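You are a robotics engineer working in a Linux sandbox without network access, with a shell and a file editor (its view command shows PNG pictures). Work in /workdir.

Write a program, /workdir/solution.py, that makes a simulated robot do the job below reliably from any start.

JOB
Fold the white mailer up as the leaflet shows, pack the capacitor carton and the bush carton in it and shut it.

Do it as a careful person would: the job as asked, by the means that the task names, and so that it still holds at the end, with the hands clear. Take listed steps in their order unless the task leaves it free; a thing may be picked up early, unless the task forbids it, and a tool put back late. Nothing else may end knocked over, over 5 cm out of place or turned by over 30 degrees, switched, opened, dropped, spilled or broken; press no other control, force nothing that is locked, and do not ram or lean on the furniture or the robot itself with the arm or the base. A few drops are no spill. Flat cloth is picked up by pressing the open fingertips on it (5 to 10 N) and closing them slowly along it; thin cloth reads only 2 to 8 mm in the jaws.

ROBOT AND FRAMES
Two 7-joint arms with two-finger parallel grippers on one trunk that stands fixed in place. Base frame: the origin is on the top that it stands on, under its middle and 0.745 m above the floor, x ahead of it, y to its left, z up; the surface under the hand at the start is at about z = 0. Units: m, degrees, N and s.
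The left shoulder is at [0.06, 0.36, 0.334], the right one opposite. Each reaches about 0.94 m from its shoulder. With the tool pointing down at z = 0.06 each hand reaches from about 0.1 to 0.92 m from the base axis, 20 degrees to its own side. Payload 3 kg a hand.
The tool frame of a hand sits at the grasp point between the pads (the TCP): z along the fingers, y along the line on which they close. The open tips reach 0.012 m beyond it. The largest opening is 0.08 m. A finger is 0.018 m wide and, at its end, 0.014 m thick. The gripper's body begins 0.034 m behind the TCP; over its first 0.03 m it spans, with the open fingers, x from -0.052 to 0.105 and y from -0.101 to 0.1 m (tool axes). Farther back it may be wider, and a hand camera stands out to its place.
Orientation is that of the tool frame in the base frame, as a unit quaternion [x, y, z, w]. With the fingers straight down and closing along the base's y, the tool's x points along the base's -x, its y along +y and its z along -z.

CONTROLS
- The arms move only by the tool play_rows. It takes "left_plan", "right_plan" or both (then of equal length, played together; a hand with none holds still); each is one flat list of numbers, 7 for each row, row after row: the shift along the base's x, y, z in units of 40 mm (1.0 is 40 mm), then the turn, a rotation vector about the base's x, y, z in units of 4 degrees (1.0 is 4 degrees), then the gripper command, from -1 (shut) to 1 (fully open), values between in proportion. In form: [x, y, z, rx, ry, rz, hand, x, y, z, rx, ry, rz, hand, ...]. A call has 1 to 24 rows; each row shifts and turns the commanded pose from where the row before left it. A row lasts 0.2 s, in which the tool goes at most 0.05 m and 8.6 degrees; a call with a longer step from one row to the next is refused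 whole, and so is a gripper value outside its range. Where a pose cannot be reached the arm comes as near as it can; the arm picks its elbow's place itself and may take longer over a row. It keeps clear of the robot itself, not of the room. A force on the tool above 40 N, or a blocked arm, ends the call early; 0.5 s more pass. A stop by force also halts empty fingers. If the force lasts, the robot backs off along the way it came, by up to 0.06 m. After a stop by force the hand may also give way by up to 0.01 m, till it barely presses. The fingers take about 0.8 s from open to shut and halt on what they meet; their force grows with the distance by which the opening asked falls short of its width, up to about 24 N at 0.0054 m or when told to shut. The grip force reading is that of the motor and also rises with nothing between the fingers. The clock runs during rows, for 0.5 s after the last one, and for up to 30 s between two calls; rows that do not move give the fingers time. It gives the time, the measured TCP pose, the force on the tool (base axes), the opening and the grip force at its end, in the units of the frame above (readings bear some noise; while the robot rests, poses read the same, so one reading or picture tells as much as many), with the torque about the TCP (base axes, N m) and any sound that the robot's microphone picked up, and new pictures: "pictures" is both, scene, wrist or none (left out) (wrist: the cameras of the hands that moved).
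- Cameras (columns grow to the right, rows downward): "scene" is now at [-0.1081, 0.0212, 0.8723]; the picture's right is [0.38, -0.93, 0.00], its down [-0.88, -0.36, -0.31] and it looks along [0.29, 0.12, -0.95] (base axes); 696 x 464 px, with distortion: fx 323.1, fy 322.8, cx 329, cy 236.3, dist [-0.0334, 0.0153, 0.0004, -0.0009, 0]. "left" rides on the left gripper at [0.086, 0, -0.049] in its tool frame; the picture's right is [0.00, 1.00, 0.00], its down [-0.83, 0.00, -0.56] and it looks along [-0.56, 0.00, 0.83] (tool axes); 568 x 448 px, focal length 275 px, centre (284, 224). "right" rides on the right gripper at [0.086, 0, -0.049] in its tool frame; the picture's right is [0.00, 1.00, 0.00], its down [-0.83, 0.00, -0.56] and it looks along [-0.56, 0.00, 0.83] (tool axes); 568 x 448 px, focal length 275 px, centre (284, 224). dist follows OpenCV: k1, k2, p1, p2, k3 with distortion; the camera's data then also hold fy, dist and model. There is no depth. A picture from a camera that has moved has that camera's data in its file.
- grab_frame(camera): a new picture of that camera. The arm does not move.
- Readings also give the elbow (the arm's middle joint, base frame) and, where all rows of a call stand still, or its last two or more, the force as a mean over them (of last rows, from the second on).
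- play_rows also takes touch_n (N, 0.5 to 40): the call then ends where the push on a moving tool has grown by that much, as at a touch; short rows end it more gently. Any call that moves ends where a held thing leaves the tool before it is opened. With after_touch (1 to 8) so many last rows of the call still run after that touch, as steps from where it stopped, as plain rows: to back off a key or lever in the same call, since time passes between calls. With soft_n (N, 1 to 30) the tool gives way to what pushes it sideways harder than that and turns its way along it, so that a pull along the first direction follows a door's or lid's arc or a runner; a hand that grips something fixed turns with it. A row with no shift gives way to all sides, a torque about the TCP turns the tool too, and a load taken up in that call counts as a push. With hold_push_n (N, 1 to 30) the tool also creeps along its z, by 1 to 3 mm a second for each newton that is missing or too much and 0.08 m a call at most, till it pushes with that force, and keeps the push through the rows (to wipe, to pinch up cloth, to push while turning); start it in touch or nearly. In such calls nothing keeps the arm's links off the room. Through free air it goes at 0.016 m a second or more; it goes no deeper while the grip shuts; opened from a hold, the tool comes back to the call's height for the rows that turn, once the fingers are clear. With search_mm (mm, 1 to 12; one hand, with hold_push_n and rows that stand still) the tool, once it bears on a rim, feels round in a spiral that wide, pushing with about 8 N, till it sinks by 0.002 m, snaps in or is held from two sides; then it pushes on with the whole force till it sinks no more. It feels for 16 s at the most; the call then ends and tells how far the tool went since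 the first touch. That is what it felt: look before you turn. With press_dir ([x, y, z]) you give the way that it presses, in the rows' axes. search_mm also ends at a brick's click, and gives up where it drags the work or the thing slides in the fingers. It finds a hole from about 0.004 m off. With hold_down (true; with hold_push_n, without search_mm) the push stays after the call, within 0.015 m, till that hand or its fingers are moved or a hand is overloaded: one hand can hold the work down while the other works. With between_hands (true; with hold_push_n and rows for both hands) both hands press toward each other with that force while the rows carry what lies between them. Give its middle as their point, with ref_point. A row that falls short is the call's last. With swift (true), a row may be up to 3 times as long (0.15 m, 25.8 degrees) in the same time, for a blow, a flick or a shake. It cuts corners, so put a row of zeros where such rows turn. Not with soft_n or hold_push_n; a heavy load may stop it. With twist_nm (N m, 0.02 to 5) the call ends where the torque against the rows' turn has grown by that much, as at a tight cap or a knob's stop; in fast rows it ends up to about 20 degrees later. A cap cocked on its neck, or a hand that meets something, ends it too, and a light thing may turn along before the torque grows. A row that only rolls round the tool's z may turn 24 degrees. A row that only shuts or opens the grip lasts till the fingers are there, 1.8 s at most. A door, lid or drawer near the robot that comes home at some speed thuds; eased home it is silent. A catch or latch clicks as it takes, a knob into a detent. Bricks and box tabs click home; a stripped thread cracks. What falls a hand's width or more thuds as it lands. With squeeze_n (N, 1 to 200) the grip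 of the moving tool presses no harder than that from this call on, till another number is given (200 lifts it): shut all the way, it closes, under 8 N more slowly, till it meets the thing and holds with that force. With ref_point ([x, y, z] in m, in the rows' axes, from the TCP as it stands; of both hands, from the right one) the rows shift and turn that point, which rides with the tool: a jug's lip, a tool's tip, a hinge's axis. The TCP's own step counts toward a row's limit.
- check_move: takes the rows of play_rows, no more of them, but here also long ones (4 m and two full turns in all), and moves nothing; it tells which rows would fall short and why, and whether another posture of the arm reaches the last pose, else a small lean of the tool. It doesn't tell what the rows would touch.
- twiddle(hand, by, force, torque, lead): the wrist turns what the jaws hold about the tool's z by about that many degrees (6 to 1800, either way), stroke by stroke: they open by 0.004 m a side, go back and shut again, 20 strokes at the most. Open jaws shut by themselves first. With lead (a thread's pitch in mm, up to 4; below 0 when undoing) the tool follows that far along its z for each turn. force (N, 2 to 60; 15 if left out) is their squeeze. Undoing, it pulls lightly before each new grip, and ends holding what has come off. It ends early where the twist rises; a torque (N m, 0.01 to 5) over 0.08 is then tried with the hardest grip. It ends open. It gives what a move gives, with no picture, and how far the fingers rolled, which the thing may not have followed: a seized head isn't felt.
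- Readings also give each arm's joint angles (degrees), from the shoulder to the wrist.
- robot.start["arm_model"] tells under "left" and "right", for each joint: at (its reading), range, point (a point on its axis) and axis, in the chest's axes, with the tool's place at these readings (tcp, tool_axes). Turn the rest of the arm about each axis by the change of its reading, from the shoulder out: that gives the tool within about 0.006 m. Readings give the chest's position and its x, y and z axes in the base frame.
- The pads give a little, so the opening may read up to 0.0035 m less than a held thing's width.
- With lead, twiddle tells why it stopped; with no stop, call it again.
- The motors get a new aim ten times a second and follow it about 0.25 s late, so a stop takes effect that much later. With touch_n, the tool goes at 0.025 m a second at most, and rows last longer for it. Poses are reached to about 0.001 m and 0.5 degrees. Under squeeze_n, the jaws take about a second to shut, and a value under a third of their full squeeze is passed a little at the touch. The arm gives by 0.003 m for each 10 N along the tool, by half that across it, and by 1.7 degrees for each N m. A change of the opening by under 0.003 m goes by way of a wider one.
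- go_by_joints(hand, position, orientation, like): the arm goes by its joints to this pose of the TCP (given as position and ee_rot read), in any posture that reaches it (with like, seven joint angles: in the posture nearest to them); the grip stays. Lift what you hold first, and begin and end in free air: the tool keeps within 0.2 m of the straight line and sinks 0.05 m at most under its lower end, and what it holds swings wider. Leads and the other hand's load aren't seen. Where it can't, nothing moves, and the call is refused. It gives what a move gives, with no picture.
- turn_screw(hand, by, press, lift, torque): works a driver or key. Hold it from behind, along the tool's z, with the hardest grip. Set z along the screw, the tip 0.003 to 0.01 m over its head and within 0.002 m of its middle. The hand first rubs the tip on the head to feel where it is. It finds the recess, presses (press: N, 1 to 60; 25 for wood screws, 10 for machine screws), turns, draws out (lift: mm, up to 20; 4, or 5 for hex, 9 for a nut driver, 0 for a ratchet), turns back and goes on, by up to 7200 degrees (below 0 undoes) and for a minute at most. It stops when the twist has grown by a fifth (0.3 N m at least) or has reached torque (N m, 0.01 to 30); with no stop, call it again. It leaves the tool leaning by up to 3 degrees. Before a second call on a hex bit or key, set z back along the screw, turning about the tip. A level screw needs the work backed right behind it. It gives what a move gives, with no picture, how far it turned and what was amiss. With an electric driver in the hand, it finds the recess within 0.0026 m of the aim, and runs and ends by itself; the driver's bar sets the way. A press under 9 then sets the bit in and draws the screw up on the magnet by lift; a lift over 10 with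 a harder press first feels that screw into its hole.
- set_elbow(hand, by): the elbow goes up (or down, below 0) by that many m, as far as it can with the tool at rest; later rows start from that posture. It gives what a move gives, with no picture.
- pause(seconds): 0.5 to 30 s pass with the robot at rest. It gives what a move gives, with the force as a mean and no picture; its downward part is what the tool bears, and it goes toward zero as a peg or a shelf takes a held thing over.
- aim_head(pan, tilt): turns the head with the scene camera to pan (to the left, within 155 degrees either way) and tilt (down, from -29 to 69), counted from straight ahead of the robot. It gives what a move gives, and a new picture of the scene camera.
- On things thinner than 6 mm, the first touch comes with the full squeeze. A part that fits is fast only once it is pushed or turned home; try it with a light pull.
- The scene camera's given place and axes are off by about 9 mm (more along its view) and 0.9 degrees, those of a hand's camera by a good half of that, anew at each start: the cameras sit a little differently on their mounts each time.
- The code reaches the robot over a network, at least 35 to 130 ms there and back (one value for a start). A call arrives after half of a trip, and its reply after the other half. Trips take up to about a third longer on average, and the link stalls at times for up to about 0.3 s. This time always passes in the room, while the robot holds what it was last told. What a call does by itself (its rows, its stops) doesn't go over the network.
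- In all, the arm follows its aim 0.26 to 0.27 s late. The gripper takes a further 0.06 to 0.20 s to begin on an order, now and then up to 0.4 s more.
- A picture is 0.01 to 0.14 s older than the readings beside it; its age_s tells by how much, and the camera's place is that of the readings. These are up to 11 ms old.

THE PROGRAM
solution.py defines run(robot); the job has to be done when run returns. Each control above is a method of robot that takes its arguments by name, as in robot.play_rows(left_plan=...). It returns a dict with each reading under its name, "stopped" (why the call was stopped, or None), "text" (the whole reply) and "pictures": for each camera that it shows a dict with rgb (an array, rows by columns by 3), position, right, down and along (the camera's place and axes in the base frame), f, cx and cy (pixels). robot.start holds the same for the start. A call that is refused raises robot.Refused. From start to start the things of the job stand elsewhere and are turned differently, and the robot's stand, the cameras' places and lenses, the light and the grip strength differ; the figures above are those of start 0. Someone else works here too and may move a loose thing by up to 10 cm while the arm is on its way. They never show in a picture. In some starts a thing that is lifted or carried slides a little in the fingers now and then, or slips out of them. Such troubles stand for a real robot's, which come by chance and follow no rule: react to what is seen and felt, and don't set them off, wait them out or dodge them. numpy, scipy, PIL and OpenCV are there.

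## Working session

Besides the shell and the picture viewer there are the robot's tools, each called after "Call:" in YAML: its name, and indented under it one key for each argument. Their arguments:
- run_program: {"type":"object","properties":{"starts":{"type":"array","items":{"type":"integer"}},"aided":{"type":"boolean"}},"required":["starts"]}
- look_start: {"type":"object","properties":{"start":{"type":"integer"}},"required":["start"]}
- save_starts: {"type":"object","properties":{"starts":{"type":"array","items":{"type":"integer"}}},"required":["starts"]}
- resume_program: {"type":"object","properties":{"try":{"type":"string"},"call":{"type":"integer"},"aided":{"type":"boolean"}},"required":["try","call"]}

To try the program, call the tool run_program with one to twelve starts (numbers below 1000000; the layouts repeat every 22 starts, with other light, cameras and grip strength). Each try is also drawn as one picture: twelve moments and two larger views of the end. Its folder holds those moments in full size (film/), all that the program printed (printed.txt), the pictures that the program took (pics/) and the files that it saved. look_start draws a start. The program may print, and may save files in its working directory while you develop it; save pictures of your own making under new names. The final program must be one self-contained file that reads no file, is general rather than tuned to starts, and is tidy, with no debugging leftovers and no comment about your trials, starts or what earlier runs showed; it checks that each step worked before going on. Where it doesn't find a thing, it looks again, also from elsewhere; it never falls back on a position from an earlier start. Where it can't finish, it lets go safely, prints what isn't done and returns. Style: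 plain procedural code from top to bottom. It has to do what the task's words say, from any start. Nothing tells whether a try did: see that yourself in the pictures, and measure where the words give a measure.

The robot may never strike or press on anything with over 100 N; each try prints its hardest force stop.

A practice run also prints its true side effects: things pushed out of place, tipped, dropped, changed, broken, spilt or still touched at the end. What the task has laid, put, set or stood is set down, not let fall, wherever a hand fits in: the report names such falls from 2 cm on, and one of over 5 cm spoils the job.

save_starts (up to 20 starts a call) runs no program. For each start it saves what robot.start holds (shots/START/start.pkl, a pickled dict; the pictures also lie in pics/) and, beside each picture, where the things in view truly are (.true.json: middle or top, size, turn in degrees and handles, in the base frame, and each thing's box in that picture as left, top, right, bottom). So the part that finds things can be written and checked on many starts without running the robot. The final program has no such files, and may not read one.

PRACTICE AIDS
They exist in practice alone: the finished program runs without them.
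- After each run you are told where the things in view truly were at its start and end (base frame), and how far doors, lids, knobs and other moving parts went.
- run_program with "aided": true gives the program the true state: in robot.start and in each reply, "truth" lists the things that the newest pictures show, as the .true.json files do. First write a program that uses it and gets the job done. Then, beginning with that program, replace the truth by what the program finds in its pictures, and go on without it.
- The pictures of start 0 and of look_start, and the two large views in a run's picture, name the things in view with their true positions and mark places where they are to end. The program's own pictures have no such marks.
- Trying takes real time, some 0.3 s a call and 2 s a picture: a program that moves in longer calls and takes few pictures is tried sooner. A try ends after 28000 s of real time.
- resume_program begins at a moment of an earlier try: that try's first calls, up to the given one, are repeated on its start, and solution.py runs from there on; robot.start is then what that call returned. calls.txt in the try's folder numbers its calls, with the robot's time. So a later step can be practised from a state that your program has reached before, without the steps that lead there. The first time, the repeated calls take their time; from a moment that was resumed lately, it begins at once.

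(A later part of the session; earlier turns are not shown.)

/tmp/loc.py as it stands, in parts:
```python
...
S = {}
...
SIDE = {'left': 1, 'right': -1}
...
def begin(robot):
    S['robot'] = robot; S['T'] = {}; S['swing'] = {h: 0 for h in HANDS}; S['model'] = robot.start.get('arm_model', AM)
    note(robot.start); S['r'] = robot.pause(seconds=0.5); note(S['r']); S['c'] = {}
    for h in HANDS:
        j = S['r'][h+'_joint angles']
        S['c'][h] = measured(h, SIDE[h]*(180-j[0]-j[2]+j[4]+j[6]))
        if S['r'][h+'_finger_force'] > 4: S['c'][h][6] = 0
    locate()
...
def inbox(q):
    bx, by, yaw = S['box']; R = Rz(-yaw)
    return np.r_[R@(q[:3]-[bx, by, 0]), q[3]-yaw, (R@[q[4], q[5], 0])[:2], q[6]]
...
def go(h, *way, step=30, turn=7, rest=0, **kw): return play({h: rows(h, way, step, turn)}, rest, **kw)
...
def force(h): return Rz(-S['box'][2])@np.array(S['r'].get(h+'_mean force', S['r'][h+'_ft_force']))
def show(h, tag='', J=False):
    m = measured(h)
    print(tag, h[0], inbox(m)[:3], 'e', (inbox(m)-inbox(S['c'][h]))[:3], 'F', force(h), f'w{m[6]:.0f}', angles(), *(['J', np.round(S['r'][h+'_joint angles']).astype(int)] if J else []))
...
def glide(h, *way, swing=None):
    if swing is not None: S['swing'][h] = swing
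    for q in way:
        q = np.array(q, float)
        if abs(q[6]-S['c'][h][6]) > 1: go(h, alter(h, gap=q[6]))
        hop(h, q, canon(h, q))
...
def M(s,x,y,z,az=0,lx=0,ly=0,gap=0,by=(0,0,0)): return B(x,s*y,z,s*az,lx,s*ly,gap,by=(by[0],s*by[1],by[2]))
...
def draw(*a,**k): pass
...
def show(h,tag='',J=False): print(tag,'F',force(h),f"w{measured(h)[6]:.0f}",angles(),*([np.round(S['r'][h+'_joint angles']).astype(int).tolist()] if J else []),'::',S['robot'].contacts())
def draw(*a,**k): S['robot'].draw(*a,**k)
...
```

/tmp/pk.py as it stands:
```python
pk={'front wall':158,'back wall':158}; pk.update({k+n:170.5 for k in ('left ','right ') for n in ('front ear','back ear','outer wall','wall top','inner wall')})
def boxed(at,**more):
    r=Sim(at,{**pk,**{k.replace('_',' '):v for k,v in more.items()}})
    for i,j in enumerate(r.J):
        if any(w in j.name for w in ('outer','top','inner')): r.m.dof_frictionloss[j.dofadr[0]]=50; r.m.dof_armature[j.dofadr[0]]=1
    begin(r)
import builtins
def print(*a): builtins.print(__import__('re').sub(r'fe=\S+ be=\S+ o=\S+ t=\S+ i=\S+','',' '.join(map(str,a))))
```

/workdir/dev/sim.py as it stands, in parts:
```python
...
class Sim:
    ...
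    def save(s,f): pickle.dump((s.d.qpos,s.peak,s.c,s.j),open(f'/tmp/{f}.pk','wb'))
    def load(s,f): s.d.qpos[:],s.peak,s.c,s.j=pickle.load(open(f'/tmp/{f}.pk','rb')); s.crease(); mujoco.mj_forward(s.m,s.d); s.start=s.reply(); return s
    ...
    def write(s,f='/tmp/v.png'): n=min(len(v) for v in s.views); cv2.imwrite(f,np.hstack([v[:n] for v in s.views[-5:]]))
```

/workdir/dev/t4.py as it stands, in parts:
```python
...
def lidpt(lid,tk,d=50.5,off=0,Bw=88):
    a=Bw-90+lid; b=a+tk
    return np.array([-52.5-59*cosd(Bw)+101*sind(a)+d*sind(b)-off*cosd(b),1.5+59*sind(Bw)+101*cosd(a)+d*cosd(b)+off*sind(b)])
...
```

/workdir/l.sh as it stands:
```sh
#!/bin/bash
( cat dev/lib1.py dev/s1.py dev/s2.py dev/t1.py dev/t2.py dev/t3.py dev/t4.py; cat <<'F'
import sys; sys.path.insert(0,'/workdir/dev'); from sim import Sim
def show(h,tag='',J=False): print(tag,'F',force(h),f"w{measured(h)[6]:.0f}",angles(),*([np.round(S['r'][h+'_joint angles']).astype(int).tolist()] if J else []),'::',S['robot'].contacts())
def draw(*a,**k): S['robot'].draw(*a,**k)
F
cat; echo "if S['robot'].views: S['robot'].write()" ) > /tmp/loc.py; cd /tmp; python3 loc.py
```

```bash
cd /workdir; cat dev/s1.py dev/s2.py dev/t1.py dev/t2.py; echo -----; cat dev/t3.py; echo ----; cat dev/m084.py
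```

```text
def slot(s, f, z, gap): return B(0, 81*s, z, 90*f, ly=-35*f, gap=gap, by=(-9,0,0))
def place(goals, s=1, f=1):
    h='left'; locate()
    go(h, slot(s,f,120,41)); go(h, slot(s,f,7,41), step=20); go(h, slot(s,f,-0.5,41), step=1.5, rest=1); go(h, slot(s,f,-0.5,0), rest=3, squeeze_n=200); show(h,'slot',True)
    way=[]
    for g in goals:
        b0=S['box'].copy(); d=np.array(g)-b0; n=int(max(np.hypot(*d[:2])/12, abs(d[2])/4))+1
        for k in range(1,n+1): S['box']=b0+d*k/n; way.append(slot(s,f,0.3,0))
    go(h,*way,rest=2); show(h,'placed',True)
    go(h, slot(s,f,0.3,41), rest=1); go(h, slot(s,f,8,41), step=3); go(h, slot(s,f,60,41)); locate()
def lift(h, hinge, out, L, top, over=4, step=5, z0=-0.3, az=None, stops=(), lean=0, leave=True, side=-4):
    e=np.array([cosd(out),sind(out)]); az=out if az is None else az; s=np.sign(cosd(az-out))
    def P(a,r,z=z0): return B(*(np.array(hinge)+r*cosd(a)*e),z+0.98+r*sind(a),az,*(lean*a/top*e+side*np.array([-e[1],e[0]])),gap=0,by=(-9*s,0,0))
    go(h,P(0,L+4,70)); go(h,P(0,L+4,6)); go(h,P(0,L+4,0.2),step=1.2,rest=1); go(h,P(0,L,0.2),P(0,L-over),step=1.2,rest=1); show(h,'push',True)
    a=0
    for b in (*stops,top):
        go(h,*[P(l,L-over) for l in np.linspace(a,b,int(np.ceil((b-a)/step))+1)[1:]]); show(h,b); a=b
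    if leave: go(h,P(top,L+15),step=5,rest=1); show(h,'rest')
def wall(a,gap,y=26,r=18,az=90): return B(52.5+r*cosd(a),y,1.5+r*sind(a),az,lx=90-a,gap=gap)
def carry(h,f,goals):
    way=[]
    for g in goals:
        b0=S['box'].copy(); d=np.array(g)-b0; n=int(max(np.hypot(*d[:2])/15, abs(d[2])/5))+1
        for k in range(1,n+1): S['box']=b0+d*k/n; way.append(f())
    go(h,*way,rest=1)
LOW=[340,-220,100,-180,0,0,80]
PARK={'right':[480,-380,330,-180,0,0,80],'left':[480,300,330,90,0,0,80]}
def front():
    A,H='left','right'
    fly(H,[330,-60,200,-160,0,0,80]); go(H, B(-32,0,60,-180,gap=80), B(-32,0,7,-180,-4,gap=80)); go(H,B(-32,0,2,-180,-4,gap=80), B(-31,-1.5,-6,-180,-4,gap=80), step=1.2, rest=2); show(H,'hold',True)
    fly(A,[390,50,200,21,0,0,0])
    lift(A,(52.5,26),0,58.5,75,over=6,lean=8)
    go(A,[400,120,200,21,0,0,80])
    go(H,B(-32,0,20,-180,gap=80),step=5); go(H,B(0,0,80,-180,gap=80),[290,-140,100,-170,0,0,80],LOW)
def front2():
    A,H='left','right'
    locate()
    fly(A,B(90,26,130,90,gap=80)); go(A,B(70,26,60,90,gap=80),B(70,26,11,90,gap=80))
    go(A,B(64,26,13,90,gap=30),wall(90,0,r=18),step=2.5,rest=2); show(A,'grip')
    go(A,*[wall(b,0,r=20) for b in (100,110,122)],rest=1); show(A,120,True)
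    go(A,*[wall(b,0,r=20) for b in (115,105)]); show(A,'back')
    carry(A,lambda:wall(105,0,r=21),[(240,-125,0),(285,-140,0)]); show(A,'carry',True)
    go(A,wall(102,80,r=21),rest=2); go(A,wall(102,80,r=110)); locate(); show(A,'free')
def hold(h,x,y,az,gap=80,z=-5,lx=0,ly=0,by=(0,0,0)):
    P=lambda z:B(x,y,z,az,lx,ly,gap,by)
    go(h,P(110),P(8)); go(h,P(z),step=1.2,rest=2); show(h,'hold',True)
def unhold(h,z=100):
    go(h,alter(h,z=S['c'][h][2]+15),step=4); go(h,alter(h,z=z))
def tilt(a,lam,gap=0,y=60,r=20): return B(-52.5+105*cosd(a)-r*sind(lam),y,1.5+105*sind(a)+r*cosd(lam),90,lx=-lam,gap=gap)
def front2():
    A,H='left','right'
    locate()
    fly(A,B(90,60,130,90,gap=80)); go(A,B(70,60,60,90,gap=80),B(70,60,11,90,gap=80))
    go(A,B(64,60,13,90,gap=30),tilt(0,0,r=18),step=2.5,rest=2); show(A,'grip')
    go(A,tilt(0,10,r=19)); carry(A,lambda:tilt(0,10,r=19),[(245,-70,0)]); show(A,'carry',True); locate()
    P=lambda z:B(-88,-20,z,-180,-4,gap=80)
    go(H,[260,-155,70,-180,0,0,80],[220,-150,40,-180,0,0,80],[165,-120,20,-180,0,0,80],P(8)); go(H,P(-3),step=1.2,rest=2); show(H,'hold',True)
    for a0,a1 in ((0,20),(20,45),(45,65),(65,30)):
        go(A,*[tilt(a,10-a/6.5) for a in np.linspace(a0,a1,6)[1:]],rest=1); show(A,a1); print(force(H))
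    go(H,P(15),step=4); grab('scene'); raise Stop
    carry(A,lambda:tilt(30,5),[(255,-135,0)]); go(A,*[tilt(a,5) for a in (20,10,0)]); show(A,'down',True)
def front():
    A,H='left','right'
    go(A,up(S['c'][A],150)); fly(A,[400,60,220,20,0,0,0])
    P=lambda z,x=-38:B(x,28,z,-180,4,gap=80)
    fly(H,[330,-90,170,-180,0,0,80]); go(H,[250,-100,90,-180,0,0,80],P(40),P(7)); go(H,P(2),P(-6,-37),step=1.2,rest=2,guard=False); show(H,'hold',True); locate()
    go(A,B(130,28,130,0))
    lift(A,(52.5,28),0,58.5,70,over=6,lean=8)
    def Q(a,r=48,off=0): return B(52.5+r*cosd(a)+(1.5+off)*sind(a),28,1.5+r*sind(a)-(1.5+off)*cosd(a),0,np.interp(a,[50,100,130],[0,30,42]),0,0,by=(-9,0,0))
    go(A,B(125,28,60,0),B(120,28,20,0)); 
    go(A,*[Q(a,off=o) for a,o in ((45,8),(60,6),(75,5),(90,4))],step=8); show(A,90)
    for a in (105,120,130): go(A,Q(a,off=1),step=6,rest=1); show(A,a)
    S['robot'].pause(seconds=25); go(A,Q(105,off=1),Q(80,off=5),B(120,28,70,0,10),step=10); show(A,'rest')
    go(A,[400,60,220,20,0,0,0])
def shove(goal):
    H='right'
    go(H,B(-38,28,6,-180,4,gap=80),step=4); show(H,'unloaded'); go(H,B(30,0,6,-180,0,gap=80)); show(H,'near'); P=lambda:B(42.5,0,5,-180,0,gap=80); go(H,P(),step=2); show(H,'at')
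    way=[]; b0=S['box'].copy(); d=np.array(goal)-b0
    for k in range(1,21): S['box']=b0+d*k/20; way.append(P())
    go(H,*way,rest=1); show(H,'shoved',True); locate()
def press(H,x,y,az,z0=9):
    P=lambda z:B(x,y,z,az,4*cosd(az),4*sind(az),80)
    go(H,alter(H,z=max(z0,S['c'][H][2])),step=4); go(H,P(z0)); go(H,P(9)); go(H,P(-6),step=1.2,rest=2,guard=False); show(H,'hold'); locate()
def press(H,x,y,az,z0=9,z=-5):
    P=lambda z:B(x,y,z,az,4*cosd(az),4*sind(az),80)
    go(H,alter(H,z=max(z0,S['c'][H][2])),step=4); go(H,P(z0)); go(H,P(9)); go(H,P(z),step=1.2,rest=2,guard=False); show(H,'hold',True); locate()
def flip(dx=84,dy=-15):
    h,H='left','right'; y=20
    P=lambda z,x=-66:B(x,y,z,-180,4,gap=80)
    go(H,alter(H,z=S['c'][H][2]+15),step=4); go(H,P(9)); go(H,P(-4),step=1.2,rest=2,guard=False); show(H,'hold',True); locate()
    def Q(a,r,d=0): return B(-52.5+r*cosd(a),y,1.7+r*sind(a)-d,0,np.interp(a,[10,47],[0,24]),-4,0,by=(-9,0,0))
    go(h,Q(0,130,-20),Q(0,125,-4)); go(h,Q(0,110),step=4); go(h,Q(0,102),step=1.2,rest=1); show(h,'push',True)
    go(h,*[Q(a,np.interp(a,[20,47],[102,105])) for a in np.linspace(0,47,20)[1:]],rest=1); show(h,47)
    go(h,Q(35,106),Q(22,106),Q(20,106)+[10,0,0,0,0,0,0],step=10); show(h,'eased'); go(h,alter(h,z=140),[290,80,170,20,0,0,80])
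    go(H,P(5.5),step=3); go(H,B(30,0,5.5,-180,gap=80),step=10); R=lambda:B(42.5,0,5.5,-180,gap=80); go(H,R(),step=3); show(H,'rocked',True)
    carry(H,R,[(294,-106,0)]); go(H,B(20,0,5.5,-180,gap=80)); show(H,'shoved',True); locate()
    go(H,B(10,-126,14,-160,gap=80)); show(H,'pre',True)
    S['swing'][H]=-60; settle(H); show(H,'swivel',True)
    press(H,28,-124,-160)
def back():
    h,H='left','right'
    def P(a,az,lx,ly,y=125.5,d=14,off=0):
        r=133+(125.5-y)*0.35
        return B(-52.5-r*cosd(a),y,1.5+r*sind(a),az,lx,ly,80,by=(0,-40+off,-d))
    fly(h,[190,0,150,15,0,0,80]); go(h,P(14,12,-4,18.5,d=-30,off=15),P(14,12,-4,18.5,d=18,off=10)); show(h,'down',True)
    go(h,P(14,16,-4,18.5,d=18,off=1),P(23,20,-4,19,d=15),P(32,25,-4.5,19,d=12),step=10,rest=1); show(h,32,True)
    go(h,P(34,45,-5,19),P(36,68,-5,19),P(40,68,-6,19,y=105),step=10,rest=1); show(h,40,True)
    f=lambda a,v:np.interp(a,[40,75,92],v)
    go(h,*[P(a,f(a,[68,85,90]),f(a,[-6,-6,2]),20,f(a,[105,108,114]),d=f(a,[14,18,22])) for a in np.linspace(40,92,12)],step=14,rest=1); show(h,92,True)
    go(h,*[wgrip(92,g) for g in (70,60,50,40,30,20,10,0)],rest=2); show(h,'grip')
def wgrip(a,gap=0,d=22,c=0,dz=0): return turned(B(-52.5,114,138.5,90,0,20,gap,by=(0,(c-1)*gap/2,-d)),(-52.5,0,1.5),[0,1,0],a-90)+[0,0,dz,0,0,0,0]
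def over(goal=(224,-112,-8)):
    h,H='left','right'
    go(H,alter(H,z=12),step=5); go(H,B(30,-128,20,-160,gap=80)); S['swing'][H]=-15; settle(H); go(H,B(34,-130,45,-165,gap=80),B(40,-135,72,-170,gap=80),B(65,-160,85,-175,gap=80),[390,-300,130,-180,0,0,80]); show(H,'away',True)
    go(h,wgrip(92,dz=70)); settle(h,40); carry(h,lambda:wgrip(92,dz=70),[goal]); show(h,'carried',True)
    go(h,wgrip(105,dz=55),wgrip(115,dz=35),wgrip(125,dz=15),wgrip(135),step=12,rest=1); show(h,134,True); S['robot'].pause(seconds=25)
    go(h,wgrip(120),wgrip(105),wgrip(94),step=15,rest=1); carry(h,lambda:wgrip(94),[(248,-80,0)]); go(h,wgrip(94,80,c=1),rest=2); show(h,'open',True)
    go(h,alter(h,y=S['c'][h][1]+32,ly=0,lx=0),B(40,150,140,60,gap=80)); settle(h,0); show(h,'free',True); locate()
-----
def M(s,x,y,z,az=0,lx=0,ly=0,gap=0,by=(0,0,0)): return B(x,s*y,z,s*az,lx,s*ly,gap,by=(by[0],s*by[1],by[2]))
def HW(s): return ('right','left')[::s]
def fgrip(s,gap=0,a=87,r=24,out=5): return M(s,52.5+r*cosd(a),S.get('gy',-72),1.5+r*sind(a),-90,90-a,-out,gap)
def take(s):
    H,h=HW(s)
    glide(H,fgrip(s,50,86,r=100),fgrip(s,50,86,r=60),fgrip(s,50,86),swing=-30); go(H,fgrip(s,0,86),fgrip(s),rest=3); show(H,'took',True)
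def IF(s): return lambda x,y,z,az=0,lx=0,ly=0,gap=80:M(s,x,y,z,az,lx,ly,gap,by=(0,gap/2+7,0))
def fear(s):
    H,h=HW(s); P=IF(s)
    glide(h,P(72,124,80,15,-4),P(72,124,30,15,-4),swing=0); go(h,P(50,126,27,10,-2),P(28,112,27),P(18,88,27),P(22,68,27),step=10,rest=1); show(h,'fe',True)
    go(h,P(18,100,27),P(18,125,50),P(18,130,80)); show(h,'rest')
def draw(*a,**k): pass
def pose(p,R,near,gap):
    u=-R[:,2]; lean=u[:2]/max(np.hypot(*u[:2]),1e-9)*np.degrees(np.arctan2(np.hypot(*u[:2]),u[2]))
    x=Rot.from_rotvec([lean[1],-lean[0],0],degrees=True).apply(R[:,0])
    return np.r_[p,near+wrap(np.degrees(np.arctan2(x[1],x[0]))-near),lean,gap]
def turned(q,at,axis,a):
    R=Rot.from_rotvec(Rz(S['box'][2])@axis*a,degrees=True).as_matrix(); c=B(*at,0)[:3]
    return pose(c+R@(q[:3]-c),R@axes(q),q[3],q[6])
def strip(s,T=14):
    H,h=HW(s)
    G=lambda t:turned(fgrip(s,a=87-8*t/T),(0,-280*s,0),[s,0,0],t)
    def P(t,a,d=14,off=0,ly=0,gap=80): return M(s,25,-280+368*cosd(t)+123*cosd(a)+off,1.5+368*sind(t)+123*sind(a),0,0,ly,gap,by=(0,-gap/2,-d))
    go(h,M(s,30,150,150,gap=80)); go(H,*[G(t) for t in np.linspace(0,T,8)],rest=1); show(H,'rolled',True)
    go(h,P(T,T,-30,12,8),P(T,T,24,12,8)); show(h,'by',True); draw('by')
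    go(h,P(T,T,22,2,8),P(T,T+8,18,0,8),P(T,35,14,0,8),step=10,rest=1); show(h,35)
    K=np.linspace(0,1,12); play({H:[G(T*(1-k)) for k in K],h:[P(T*(1-k),35+25*k,ly=8*(1-k)) for k in K]},1); show(h,60,True); draw('60')
    go(h,P(0,70,gap=50),P(0,80,gap=36),P(0,86,gap=36),step=12,rest=1); show(h,86,True)
    go(h,*[P(0,a,gap=36) for a in (70,55,40)],P(0,38,10,5,gap=36),P(0,38,-25,10,gap=36),step=20); show(h,'rest')
def roll(s,g=36):
    H,h=HW(s)
    P=lambda y,z,gap=g,ly=0:M(s,np.interp(y,[80,170],[-12,30]),y,z,0,0,ly,gap,by=(0,gap/2+14,0))
    A=lambda a,off=0:P(88+122*cosd(a)+off,122*sind(a)-9)
    go(h,P(180,92),P(202,80),A(32,12),*[A(a) for a in range(40,91,10)],step=15); show(h,90)
    go(h,P(75,105),P(60,92),step=8,rest=1); show(h,'a'); draw('a',((0,8),(35,35)))
    go(h,P(48,76),P(42,60),step=8,rest=1); show(h,'b',True); draw('b',((0,8),(35,35)))
    go(h,P(41,40),step=6,rest=1); show(h,'c')
    go(h,P(41,20),step=6,rest=1); show(h,'d'); draw('d',((0,8),(35,35)))
    go(h,*[P(91-k-14,20,k) for k in range(g,0,-5)],P(70.5,20,0),rest=3); show(h,'pinch'); draw('pinch',((0,8),(35,35)))
def bear(s,way=None):
    H,h=HW(s); P=lambda x,y,z,az,lx,ly,gap:M(s,x,y,z,az,lx,ly,gap,by=(0,-gap/2,0))
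    way=way or [(-45,121,27,45,14,14,80),(-27,108,27,25,14,12,60),(-21,88,27,5,12,12,36),(-23,66,27,-5,10,14,24)]
    glide(h,P(-50,150,75,60,10,10,80),P(-82,146,27,60,12,20,80),P(-82,120,27,60,12,20,80),swing=-10); show(h,'behind',True)
    go(h,P(-66,121,27,60,12,20,80),*[P(*w) for w in way],step=10,rest=1); show(h,'be',True); draw('be')
    go(h,P(-21,90,27,0,10,10,50),P(-15,125,27,5,10,0,80),P(0,130,80,0,0,0,80)); show(h,'rest')
def roll(s,g=36):
    H,h=HW(s)
    P=lambda y,z,gap=g,ly=0:M(s,np.interp(y,[80,170],[-8,30]),y,z,0,0,ly,gap,by=(0,gap/2+14,0))
    A=lambda a,off=0:P(88+122*cosd(a)+off,122*sind(a)-9)
    go(h,P(180,92),P(202,80),A(32,12),*[A(a) for a in range(40,91,10)],step=15); show(h,90)
    go(h,P(75,105),P(60,92),P(48,76),P(42,60),P(41,40),P(41,26),step=8,rest=1); show(h,'d',True)
def prop(s,goal=(172,-12,14),pitch=22,F=85):
    H,h=HW(s); b0=S['box'].copy()
    T=lambda q,k:turned(q,(-52.5,0,0),[0,-1,0],pitch*k)
    S['W']=W=lambda k,g=36,z=26:T(M(s,-8,np.interp(g,[0,36],[84.5,73]),z,-6*k,12*k,4*k,g),k)
    S['G']=G=lambda k,F=F:T(fgrip(s,a=87+(F-87)*k),k); way={H:[],h:[]}
    for k in np.linspace(0,1,16): S['box']=b0+(goal-b0)*k; way[H].append(G(k*k)); way[h].append(W(k*k))
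    play(way,1); show(H,'prop',True); show(h,'prop',True)
def pinch(s):
    H,h=HW(s); go(h,*[S['W'](1,g) for g in (26,21,16,11,0)],rest=3); show(h,'pinch')
def pinch(s,z=18):
    H,h=HW(s); W=S['W']; go(h,*[W(1,g,24) for g in (26,21,16)],rest=2); show(h,'near'); go(h,W(1,16,z),step=2,rest=1); show(h,'down'); go(h,W(1,11,z),rest=3); show(h,'11'); go(h,W(1,0,z),rest=3); show(h,'pinch')
def duo(fs,goal,n=16):
    b0=S['box'].copy(); way={h:[] for h in fs}
    for k in np.linspace(0,1,n+1)[1:]:
        S['box']=b0+(np.array(goal)-b0)*k
        for h in fs: way[h].append(fs[h]())
    play(way,1)
def latch(s,x=-2):
    H,h=HW(s); P=lambda y,z,gap=36:M(s,x,y,z,0,0,0,gap,by=(0,gap/2+14,0))
    go(h,P(48,76),P(42,60),step=8,rest=1); show(h,'b',True)
    go(h,P(41,40),P(41,24),step=8,rest=1); show(h,'d',True)
    go(h,*[P(77-k,22,k) for k in (31,26,21,16)],rest=2); show(h,'near'); go(h,P(61,16,16),step=2,rest=1); show(h,'down')
    go(h,P(66,16,11),rest=3); show(h,'11'); go(h,P(71,16,0),rest=3); show(h,'pinch')
    go(h,P(53,20,36),rest=3); go(h,P(53,80,36)); show(h,'end')
def roll(s,g=36):
    H,h=HW(s)
    P=lambda y,z,gap=g,ly=0:M(s,np.interp(y,[80,170],[-2,30]),y,z,0,0,ly,gap,by=(0,gap/2+14,0))
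    A=lambda a,off=0:P(88+122*cosd(a)+off,122*sind(a)-9)
    go(h,P(180,92),P(202,80),A(32,12),*[A(a) for a in range(40,91,10)],step=15); show(h,90,True)
    go(h,P(75,105),P(62,94),step=8); show(h,'a',True)
def roll(s):
    H,h=HW(s)
    def P(y,z):
        k=np.interp(y,[80,170],[0,1]); gap=36*(1-k); return M(s,-2+32*k,y,z,0,0,-6*k,gap,by=(0,gap/2+14,0))
    A=lambda a,off=0:P(88+122*cosd(a)+off,122*sind(a)-9)
    go(h,P(180,98),P(202,84),A(32,12),*[A(a) for a in range(40,91,10)],step=15); show(h,90,True)
    go(h,P(75,105),P(62,94),step=8); show(h,'a',True)
def strip(s,T=9,L=121.5):
    H,h=HW(s); U=lambda q,t=T:turned(q,(-52.5,0,0),[0,-1,0],t)
    def G(t): q=fgrip(s); q[:3]=U(fgrip(s,a=87-t),t)[:3]; return q
    def P(a,off=0,dz=0,gap=80):
        r=L-a/20; q=M(s,27,88+r*cosd(a)+off,1.5+r*sind(a),0,0,0,gap); q[:3]=U(q)[:3]; q[:3]-=axes(q)@(0,-s*gap/2,-10+dz); return q
    go(H,G(T/2),G(T),rest=1); show(H,'raised',True)
    go(h,P(0,12,60),P(0,12),step=20); show(h,'by',True)
    go(h,P(0,3),P(0),step=2,rest=1); show(h,'on')
    go(h,*[P(a) for a in (3,6,10,15,20)],rest=1); show(h,20)
    go(h,*[P(a) for a in (25,30,35,40,45)],rest=1); show(h,45)
    go(h,*[P(a,dz=(45-a)/5,gap=g) for a,g in ((52,80),(60,70),(68,55),(76,40),(86,36))],step=12,rest=1); show(h,86,True)
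    go(h,*[P(a,gap=36) for a in (70,55,40)],P(38,5,4,36),P(38,10,35,36),step=20); show(h,'rest'); go(H,G(0))
def strip(s,T=9,L=121.5):
    H,h=HW(s); U=lambda q,t=T:turned(q,(-52.5,0,0),[0,-1,0],t)
    def G(t): q=fgrip(s); q[:3]=U(fgrip(s,a=87-t),t)[:3]; return q
    def P(a,off=0,dz=0,gap=0):
        r=L-a/20; q=M(s,27,88+r*cosd(a)+off,1.5+r*sind(a),0,0,np.interp(a,[0,60],[3,0]),gap); q[:3]=U(q,6)[:3]; q[:3]-=axes(q)@(0,s*(gap/2+14),-7+dz); return q
    go(H,G(T/2),G(T),rest=1); show(H,'raised',True); locate()
    go(h,P(0,5,55),P(0,10,20),P(0,10),step=20); show(h,'by',True)
    go(h,P(0,3),P(0),step=2,rest=1); show(h,'on')
    go(h,*[P(a) for a in (3,6,10,15,20)],rest=1); show(h,20)
    go(h,*[P(a) for a in (25,30,35,40,45)],rest=1); show(h,45)
    go(h,*[P(a,dz=(45-a)/20,gap=g) for a,g in ((52,5),(60,12),(68,20),(76,28),(86,36))],step=12,rest=1); show(h,86,True)
    go(H,G(0)); locate()
def dgrip(s,gap=0,r=13): return fgrip(s,gap,87,r,0)
def strip(s,T=70):
    H,h=HW(s); G=lambda t:turned(dgrip(s),(0,89*s,0),[-s,0,0],t)+[0,0,min(t,2),0,0,0,0]
    for a,b in ((0,20),(20,45),(45,T)): go(H,*[G(t) for t in np.linspace(a,b,6)[1:]],rest=1); show(H,b,True)
    go(H,*[G(t) for t in np.linspace(T,0,15)[1:]],rest=1); show(H,'down',True)
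def sgrip(s,gap=0,z=18): return M(s,0,85,z,0,0,0,gap)
def tip(s,T=80):
    H,h=HW(s); G=lambda t:turned(sgrip(-s),(0,89*s,0),[-s,0,0],t)+[0,0,min(t,1),0,0,0,0]
    for a,b in ((0,45),(45,T)): go(H,*[G(t) for t in np.linspace(a,b,9)[1:]],rest=1); show(H,b,True)
    S['robot'].pause(seconds=10)
    go(H,*[G(t) for t in np.linspace(T,0,17)[1:]],rest=1); show(H,'down',True)
def stand(s,at=(195,80),T0=58,T=88):
    H,h=HW(s); b0=S['box'].copy(); b1=np.array([at[0],-s*at[1],0])
    def G(t,f,dz=0,k=1): S['box']=b0+(b1-b0)*k; return turned(fgrip(s),(0,88*s,0),[-s,0,0],t)+[0,0,124*sind(f)+dz,0,0,0,0]
    go(H,*[G(T0*k,T0*k,min(12,120*k),k) for k in np.linspace(0,1,16)[1:]],rest=1); show(H,'up',True)
    for a,b in ((0,.3),(.3,.6),(.6,1)): go(H,*[G(T0+(T-T0)*k,T0*(1-k),2*k) for k in np.linspace(a,b,7)],rest=1); show(H,b,True)
    S['robot'].pause(seconds=15); show(H,'held')
    go(H,*[G(T*k,0,min(3,30*k),k) for k in np.linspace(1,0,20)[1:]],rest=1); show(H,'down',True)
----
def main():
    S['box']=np.array([247,-77,0.]); S['c']['left'][6]=36; s=1; H,h=HW(s)
    P=lambda y,z,gap=36,ly=0:M(s,-2,y,z,0,0,ly,gap,by=(0,gap/2+14,0))
    go(h,P(75,105),P(62,94),step=8); show(h,'a',True)
    fs={H:lambda:fgrip(1,out=0),h:lambda:P(62,94)}
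    duo(fs,(175,-20,0)); show(h,'175',True); show(H,'',True)
    for x in (140,118,108): duo(fs,(x,-15,0),4); show(h,x,True); show(H,'',True)
    grab('scene')
    go(h,P(48,76),P(42,60),step=8,rest=1); show(h,'b',True)
    go(h,P(41,40),P(41,26),step=8,rest=1); show(h,'d',True)
    go(h,*[P(77-k,24,k) for k in (31,26,21,16)],rest=2); show(h,'near'); go(h,P(66,24,11),rest=3); show(h,'11')
    go(h,P(66,18,11),step=2,rest=1); show(h,'down'); go(h,P(70.5,18,0),rest=3); show(h,'pinch')
    go(h,P(52,20,36),rest=3); go(h,P(52,80,36)); show(h,'end'); grab('left')
```

```bash
cd /workdir
cp /tmp/pk.py dev/pk.py
cat >> dev/t4.py <<'E'
def tuck(h='left',y=0,top=108,Bw=84):
    s=SIDE[h]; R=lambda p,lean,dx=0,dz=0:M(s,p[0]+dx,y,p[1]+dz,90,lean,0,80,by=(0,-42,-46)); F=lambda p,lean,dx=0,dz=0:M(s,p[0]+dx,y,p[1]+dz,90,lean,0,80,by=(0,42,-46))
    p=lidpt(0,0,Bw=Bw)
    glide(h,R(p,25,-25,60),swing=0); go(h,R(p,25,-15,8)); show(h,'over',True); draw('over',((90,0),))
    go(h,R(lidpt(8,3,Bw=90),25,-1.5,1),step=8,rest=1); show(h,'fwd',True)
    go(h,*[R(lidpt(8-k/5,k,Bw=90),25+k/4,-1.5,-3) for k in (5,15,25,35)],step=3,rest=1); show(h,35,True); draw('35',((90,0),))
    go(h,R(lidpt(0,25),28,-10,12),F(lidpt(0,15),0,10,12)); show(h,'off',True)
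    go(h,*[F(lidpt(0,k),np.interp(k,[70,110],[0,24]),1,0) for k in np.linspace(25,top,12)],step=6,rest=1); show(h,top,True); draw('top',((90,0),))
    go(h,F(lidpt(0,70),0,8,5),F(lidpt(0,45),0,12,55)); show(h,'rest',True)
E
time ./l.sh <<'E'
exec(open('/tmp/pk.py').read())
boxed((240,-65,0),left_lid_wing=175,right_lid_wing=175)
S['robot'].m.geom('table').friction[0]=.4
tuck(); S['robot'].save('tk')
E
```

```text
over F [-0.  0.  0.] w80 F=83 B=83 w=92 w=92 @[240.  -65.    1.5] -0 tilt 0 [114, 4, -46, 141, 34, 52, -47] ::  !Lpole:-44
fwd F [-0.4 -0.   0.6] w80 F=83 B=91 lid=7 tuck=2 w=92 w=92 @[240.  -65.    1.5] -0 tilt 0 [109, 11, -48, 135, 37, 57, -55] :: L.body/tuckflap:0.2 L.fin-/tuckflap:0.3 back/-walltop:0.3 back/+walltop:0.3
35 F [ 1.5  0.  13. ] w81 F=83 B=87 lid=9 tuck=27 w=92 w=92 @[240.  -65.    1.6] -0 tilt 0 [103, 18, -46, 131, 45, 67, -63] :: L.body/tuckflap:5.9 L.fin-/tuckflap:0.7 L.tip-/tuckflap:3.5 back/-walltop:0.3 back/+walltop:0.3
off F [ 0. -0. -0.] w80 F=83 B=90 lid=1 tuck=11 w=92 w=92 @[240.  -65.    1.5] -0 tilt 0 [118, -7, -42, 149, -7, 37, -8] :: L.body/tuckflap:5.0 L.fin-/tuckflap:1.5 L.tip-/tuckflap:3.5 !Lpost:-4
108 F [ 0.6 -0.   2.4] w80 F=83 B=84 lid=4 tuck=106 w=92 w=92 @[240.  -65.    1.5] -0 tilt 0 [109, 10, -40, 141, 39, 47, -52] :: L.body/tuckflap:3.6 !Lpost:-7
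rest F [ 0. -0. -0.] w80 F=83 B=88 lid=1 tuck=60 w=92 w=92 @[240.  -65.    1.5] -0 tilt 0 [117, -11, -45, 146, -11, 42, -8] :: L.body/tuckflap:1.2
real	0m2.436s
user	0m2.360s
sys	0m0.126s
```

```bash
cd /workdir; cat >> dev/t4.py <<'E'
def shut(h='left',y=0,V=1):
    s=SIDE[h]; F=lambda p,lean=0,gap=80:M(s,p[0],y,p[1],90,lean,0,gap,by=(0,gap/2,0)); R=lambda x,z,gap=80,lean=0:M(s,x,y,z,90,lean,0,gap,by=(0,-gap/2,0))
    T=lambda lid,tk,d=38:lidpt(lid,tk,d,1.5,86); sh=show if V else lambda *a:0
    glide(h,F(T(0,58)+[0,30],-8),swing=0); go(h,F(T(0,58),-8),F(T(0,85),-8),step=8,rest=1); sh(h,'85',True)
    for lid,tk,lean in ((15,90,-8),(30,90,-14),(42,90,-18),(52,92,-12),(54,100,-5),(55,108,0)):
        go(h,F(T(lid,tk),lean),step=6,rest=1); sh(h,(lid,tk),True)
        if V and lid in (42,55): draw(str(lid),((90,0),))
    go(h,F(T(62,107),3),step=3,rest=1); sh(h,62); go(h,F((44,64),4),step=3,rest=1); sh(h,'in',True)
    if V: draw('in',((90,0),))
    go(h,F((52,64),6),F((70,64),8),F((85,64),9),step=4,rest=1); sh(h,'out'); go(h,R(15,60,80,6),step=3,rest=1); sh(h,'home',True); go(h,R(15,100)); show(h,'end')
    if V: draw('end',((90,0),))
E
time ./l.sh <<'E'
exec(open('/tmp/pk.py').read())
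boxed((240,-65,0),left_lid_wing=175,right_lid_wing=175)
S['robot'].m.geom('table').friction[0]=.4
begin(S['robot'].load('tk')); shut()
E
```

```text
85 F [ 0.  -0.   1.5] w80 F=83 B=91 lid=4 tuck=70 w=92 w=92 @[240.  -65.    1.5] -0 tilt 0 [64, -3, 13, 150, -13, 32, -2] :: L.tip+/tuckflap:0.7 back/-walltop:0.2 back/+walltop:0.2 !Lpost:-25 !~l:2
(15, 90) F [ 0.4 -0.   3.2] w80 F=83 B=91 lid=18 tuck=77 w=92 w=92 @[240.  -65.    1.5] -0 tilt 0 [62, 0, 11, 149, -16, 30, -4] :: L.tip+/tuckflap:1.7 back/-walltop:0.3 back/+walltop:0.3 !Lpost:-9
(30, 90) F [ 0.9 -0.   2.6] w80 F=83 B=91 lid=33 tuck=81 w=92 w=92 @[240.  -65.    1.5] -0 tilt 0 [61, 5, 9, 148, -32, 27, 9] :: L.tip+/tuckflap:1.9 back/-walltop:0.3 back/+walltop:0.3
(42, 90) F [ 0.6 -0.   1.6] w80 F=83 B=91 lid=47 tuck=75 w=92 w=92 @[236.1 -65.    1.5] -0 tilt 0 [62, 9, 6, 146, -45, 25, 19] :: L.tip+/tuckflap:1.9 back/-walltop:0.3 back/+walltop:0.3
(52, 92) F [ 0.7 -0.   1.4] w80 F=83 B=91 lid=58 tuck=72 w=92 w=92 @[233.4 -65.    1.5] -0 tilt 0 [58, 11, 7, 145, -35, 22, 8] :: L.tip+/tuckflap:1.3 back/-walltop:0.3 back/+walltop:0.3
(54, 100) F [ 0.7 -0.   1.3] w80 F=83 B=91 lid=62 tuck=70 w=92 w=92 @[226.6 -65.    1.5] -0 tilt 0 [53, 12, 13, 145, -19, 22, -7] :: L.tip+/tuckflap:1.2 back/-walltop:0.3 back/+walltop:0.3
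(55, 108) F [ 0.7 -0.   1.3] w80 F=83 B=91 lid=63 tuck=70 w=92 w=92 @[220.2 -65.    1.5] -0 tilt 0 [49, 12, 17, 145, -9, 24, -16] :: L.tip+/tuckflap:0.9 back/-walltop:0.3 back/+walltop:0.3
62 F [ 0.6 -0.   1.2] w80 F=83 B=91 lid=68 tuck=70 w=92 w=92 @[220.2 -65.    1.5] -0 tilt 0 :: L.tip+/tuckflap:0.7 back/-walltop:0.3 back/+walltop:0.3
in F [ 0.3 -0.   3.1] w80 F=83 B=91 lid=76 tuck=60 w=92 w=92 @[215.9 -65.    1.5] -0 tilt 0 [46, 17, 18, 143, -4, 23, -23] :: L.tip+/tuckflap:1.0 L.tip-/lid:1.5 back/-walltop:0.3 back/+walltop:0.3
out F [-0.8 -0.   1.6] w80 F=83 B=91 lid=72 tuck=60 w=92 w=92 @[248.7 -65.    1.5] -0 tilt 0 :: L.tip+/tuckflap:0.4 L.tip-/lid:1.8 back/-walltop:0.6 back/+walltop:0.6
home F [-3.6 -0.  10.1] w80 F=91 B=91 lid=86 tuck=48 w=92 w=92 @[251.5 -65.    1.5] -0 tilt 0 [41, 21, 17, 137, -3, 26, -30] :: L.tip-/lid:5.2 back/-walltop:1.1 back/+walltop:1.1 front/-walltop:0.2 front/+walltop:0.2 front/tuckflap:2.3
end F [-0.2 -0.   0.2] w80 F=91 B=91 lid=53 tuck=54 w=92 w=92 @[254.5 -65.    1.5] -0 tilt 0 :: L.tip+/tuckflap:0.2 L.tip-/lid:5.0 back/-walltop:1.0 back/+walltop:1.0 front/-walltop:0.4 front/+walltop:0.4 front/tuckflap:2.2
real	0m5.358s
user	0m5.469s
sys	0m0.085s
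```

View /tmp/v.png

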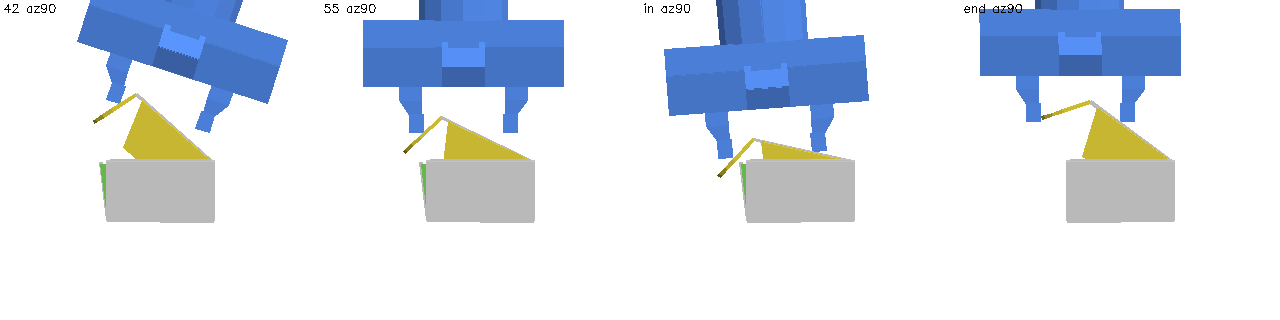

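```bash
cd /workdir; cat >> dev/t4.py <<'E'
def shut(h='left',y=0,V=1,way=((36,76,44,58),(44,90,43,55),(52,104,41,52),(57,109,40,50),(66,108,40,50))):
    s=SIDE[h]; F=lambda p,lean=0,gap=80:M(s,p[0],y,p[1],90,lean,0,gap,by=(0,gap/2,0)); R=lambda x,z,gap=80,lean=0:M(s,x,y,z,90,lean,0,gap,by=(0,-gap/2,0))
    T=lambda lid,tk,d=42:lidpt(lid,tk,d,1.5,89); sh=show if V else lambda *a:0
    def P(lid,tk,d,e):
        f=T(lid,tk,d); v=f-T(lid,0,-e); return F(f,np.degrees(np.arctan2(-v[1],v[0])),min(80,np.hypot(*v)))
    glide(h,F(T(0,58)+[0,30],-4),swing=0); go(h,F(T(0,58),-4),F(T(3,72),-4),step=8,rest=1); sh(h,'85',True)
    for lid,tk,lean in ((17,77,-8),(30,80,-18)):
        go(h,F(T(lid,tk),lean),step=6,rest=1); sh(h,(lid,tk),True)
    for w in way:
        go(h,P(*w),step=4,turn=3,rest=1); sh(h,(w,inbox(P(*w))[4].round()),True)
        if V and w[0] in (36,57): draw(str(w),((90,0),))
    if V: draw('in',((90,0),))
    r=T(way[-1][0],0,-way[-1][3]); go(h,R(*r,65,14),R(*r,80,10),step=4,rest=1); sh(h,'out'); go(h,R(r[0]+4,60,80,6),step=3,rest=1); sh(h,'home',True); go(h,R(0,100)); show(h,'end')
    if V: draw('end',((90,0),))
E
time ./l.sh <<'E' | sed 's/back\/.walltop:...//g; s/w=92 w=92//'
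exec(open('/tmp/pk.py').read())
boxed((240,-65,0),left_lid_wing=175,right_lid_wing=175)
S['robot'].m.geom('table').friction[0]=.4
begin(S['robot'].load('tk')); shut()
E
```

```text
85 F [0.2 0.  1.2] w80 F=83 B=88 lid=2 tuck=75  @[240.  -65.    1.5] -0 tilt 0 [68, -4, 6, 148, -6, 34, -11] :: L.tip+/tuckflap:1.2 !Lpost:-6 !~l:2
(17, 77) F [-0.2  0.   1.4] w80 F=83 B=91 lid=12 tuck=81  @[240.  -65.    1.5] -0 tilt 0 [66, 0, 5, 148, -15, 30, -6] :: L.tip+/tuckflap:1.3   !Lpost:8
(30, 80) F [0.2 0.  1.6] w80 F=83 B=91 lid=25 tuck=84  @[240.  -65.    1.5] -0 tilt 0 [67, 5, 2, 147, -40, 27, 15] :: L.tip+/tuckflap:0.8  
((36, 76, 44, 58), np.float64(-23.0)) F [-0.5  0.   2.5] w80 F=83 B=91 lid=32 tuck=78  @[240.1 -65.    1.5] -0 tilt 0 [68, 8, 0, 145, -52, 27, 25] :: L.tip+/tuckflap:0.9 L.tip-/lid:1.2  
((44, 90, 43, 55), np.float64(-9.0)) F [ 0.8 -0.   1.9] w72 F=83 B=91 lid=41 tuck=90  @[238.8 -65.    1.5] -0 tilt 0 [60, 10, 5, 145, -24, 23, -3] :: L.tip+/tuckflap:1.0 L.tip-/lid:1.0  
((52, 104, 41, 52), np.float64(5.0)) F [-0.2 -0.   2.2] w61 F=83 B=91 lid=48 tuck=105  @[238.7 -65.    1.5] -0 tilt 0 [50, 13, 14, 142, 2, 27, -28] :: L.tip+/tuckflap:1.4 L.tip-/lid:1.8  
((57, 109, 40, 50), np.float64(12.0)) F [-0.2 -0.   2.2] w56 F=83 B=91 lid=53 tuck=110  @[238.7 -65.    1.5] -0 tilt 0 [45, 15, 17, 139, 11, 32, -38] :: L.tip+/tuckflap:1.5 L.tip-/lid:2.0  
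((66, 108, 40, 50), np.float64(21.0)) F [ 0.1 -0.   2.6] w57 F=83 B=91 lid=62 tuck=109  @[238.7 -65.    1.5] -0 tilt 0 [40, 19, 19, 135, 18, 39, -46] :: L.tip+/tuckflap:1.5 L.tip-/lid:1.9  
out F [0.2 0.  1.2] w80 F=80 B=91 lid=64 tuck=70  @[236.5 -65.    1.5] -0 tilt 0 :: L.tip+/tuckflap:1.2 L.tip-/lid:1.8   front/tuckflap:0.5
home F [-0.4  0.  10.3] w80 F=91 B=91 lid=86 tuck=50  @[236.6 -65.    1.5] -0 tilt 0 [49, 20, 12, 139, 3, 25, -32] :: L.tip+/tuckflap:0.4 L.tip-/lid:5.2   front/-walltop:0.2 front/+walltop:0.2 front/tuckflap:2.1
end F [-0.2 -0.   0.2] w80 F=91 B=91 lid=52 tuck=57  @[240.4 -65.    1.5] -0 tilt 0 :: L.tip+/tuckflap:0.2 L.tip-/lid:5.1   front/-walltop:0.3 front/+walltop:0.3 front/tuckflap:2.1
real	0m4.058s
user	0m4.165s
sys	0m0.072s
```

```bash
cd /workdir; python3 - <<'E'
s=open('dev/t4.py').read()
s=s.replace("(52,104,41,52),(57,109,40,50),(66,108,40,50))","(52,104,38,52),(58,110,33,50),(67,108,25,50),(77,103,16,50))").replace("go(h,R(*r,65,14),R(*r,80,10),step=4,rest=1); sh(h,'out'); go(h,R(r[0]+4,60,80,6),step=3,rest=1)","go(h,R(*r,80,6),step=4,rest=1); sh(h,'out'); go(h,R(r[0]+4,61.5,80,6),step=3,rest=1)").replace("w[0] in (36,57)","w[0] in (36,58)")
open('dev/t4.py','w').write(s)
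E
time ./l.sh <<'E' | sed 's/[a-z]*\/.walltop:...//g; s/w=92 w=92//'
exec(open('/tmp/pk.py').read())
boxed((240,-65,0),left_lid_wing=175,right_lid_wing=175)
S['robot'].m.geom('table').friction[0]=.4
begin(S['robot'].load('tk')); shut()
for mu,dx in ((.3,3),(.3,-3),(.9,3),(.9,-3)):
    S['robot'].m.geom('table').friction[0]=mu
    begin(S['robot'].load('tk')); S['box'][0]+=dx; shut(V=0)
E
```

```text
85 F [0.2 0.  1.2] w80 F=83 B=88 lid=2 tuck=75  @[240.  -65.    1.5] -0 tilt 0 [68, -4, 6, 148, -6, 34, -11] :: L.tip+/tuckflap:1.2 !Lpost:-6 !~l:2
(17, 77) F [-0.2  0.   1.4] w80 F=83 B=91 lid=12 tuck=81  @[240.  -65.    1.5] -0 tilt 0 [66, 0, 5, 148, -15, 30, -6] :: L.tip+/tuckflap:1.3   !Lpost:8
(30, 80) F [0.2 0.  1.6] w80 F=83 B=91 lid=25 tuck=84  @[240.  -65.    1.5] -0 tilt 0 [67, 5, 2, 147, -40, 27, 15] :: L.tip+/tuckflap:0.8  
((36, 76, 44, 58), np.float64(-23.0)) F [-0.5  0.   2.5] w80 F=83 B=91 lid=32 tuck=78  @[240.1 -65.    1.5] -0 tilt 0 [68, 8, 0, 145, -52, 27, 25] :: L.tip+/tuckflap:0.9 L.tip-/lid:1.2  
((44, 90, 43, 55), np.float64(-9.0)) F [ 0.8 -0.   1.9] w72 F=83 B=91 lid=41 tuck=90  @[238.8 -65.    1.5] -0 tilt 0 [60, 10, 5, 145, -24, 23, -3] :: L.tip+/tuckflap:1.0 L.tip-/lid:1.0  
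((52, 104, 38, 52), np.float64(2.0)) F [-0.2 -0.   2.3] w60 F=83 B=91 lid=48 tuck=105  @[238.9 -65.    1.5] -0 tilt 0 [52, 12, 13, 143, -2, 26, -24] :: L.tip+/tuckflap:1.5 L.tip-/lid:1.9  
((58, 110, 33, 50), np.float64(6.0)) F [-0.3 -0.   2.6] w53 F=83 B=91 lid=54 tuck=110  @[238.9 -65.    1.5] -0 tilt 0 [49, 14, 15, 142, 5, 28, -31] :: L.tip+/tuckflap:1.8 L.tip-/lid:2.4  
((67, 108, 25, 50), np.float64(6.0)) F [ 0.1 -0.   3.1] w52 F=83 B=91 lid=63 tuck=108  @[238.9 -65.    1.5] -0 tilt 0 [48, 15, 15, 141, 4, 27, -31] :: L.tip+/tuckflap:1.8 L.tip-/lid:2.5  
((77, 103, 16, 50), np.float64(6.0)) F [ 1.3 -0.   3.6] w52 F=83 B=91 lid=73 tuck=101  @[238.9 -65.    1.5] -0 tilt 0 [49, 16, 14, 141, 3, 26, -30] :: L.tip+/tuckflap:2.2 L.tip-/lid:2.8  
out F [ 0.  -0.   2.8] w80 F=80 B=91 lid=74 tuck=94  @[237.5 -65.    1.5] -0 tilt 0 :: L.tip+/tuckflap:2.2 L.tip-/lid:2.6   front/tuckflap:1.1
home F [-0.8 -0.   2.4] w80 F=80 B=91 lid=88 tuck=89  @[237.6 -65.    1.5] -0 tilt 0 [48, 20, 13, 139, 2, 25, -32] :: L.tip-/lid:2.1   front/tuckflap:1.4
end F [ 0.  0. -0.] w80 F=80 B=91 lid=88 tuck=89  @[237.6 -65.    1.5] -0 tilt 0 :: L.tip-/lid:1.1   front/tuckflap:0.7
end F [ 0.  0. -0.] w80 F=80 B=91 lid=51 tuck=71  @[253.3 -65.    1.5] -0 tilt 0 :: L.body/lid:3.3 L.body/tuckflap:4.2 L.tip+/tuckflap:5.8 L.tip-/lid:7.3   front/tuckflap:1.1 !Lpost:-3 !~l:2
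end F [ 0. -0. -0.] w80 F=80 B=91 lid=51 tuck=66  @[242.8 -65.    1.5] -0 tilt 0 :: L.tip+/tuckflap:2.2 L.tip-/lid:3.6   front/tuckflap:1.3 !Lpost:-8 !~l:2
end F [ 0. -0. -0.] w80 F=80 B=91 lid=88 tuck=89  @[240.1 -65.    1.5] 0 tilt 0 :: L.tip+/tuckflap:6.9 L.tip-/lid:7.3   front/tuckflap:1.5 !Lpost:-3 !~l:2
end F [ 0.  0. -0.] w80 F=80 B=91 lid=51 tuck=66  @[240.1 -65.    1.5] -0 tilt 0 :: L.tip+/tuckflap:2.2 L.tip-/lid:3.7   front/tuckflap:1.3 !Lpost:-8 !~l:2
real	0m15.426s
user	0m15.550s
sys	0m0.080s
```

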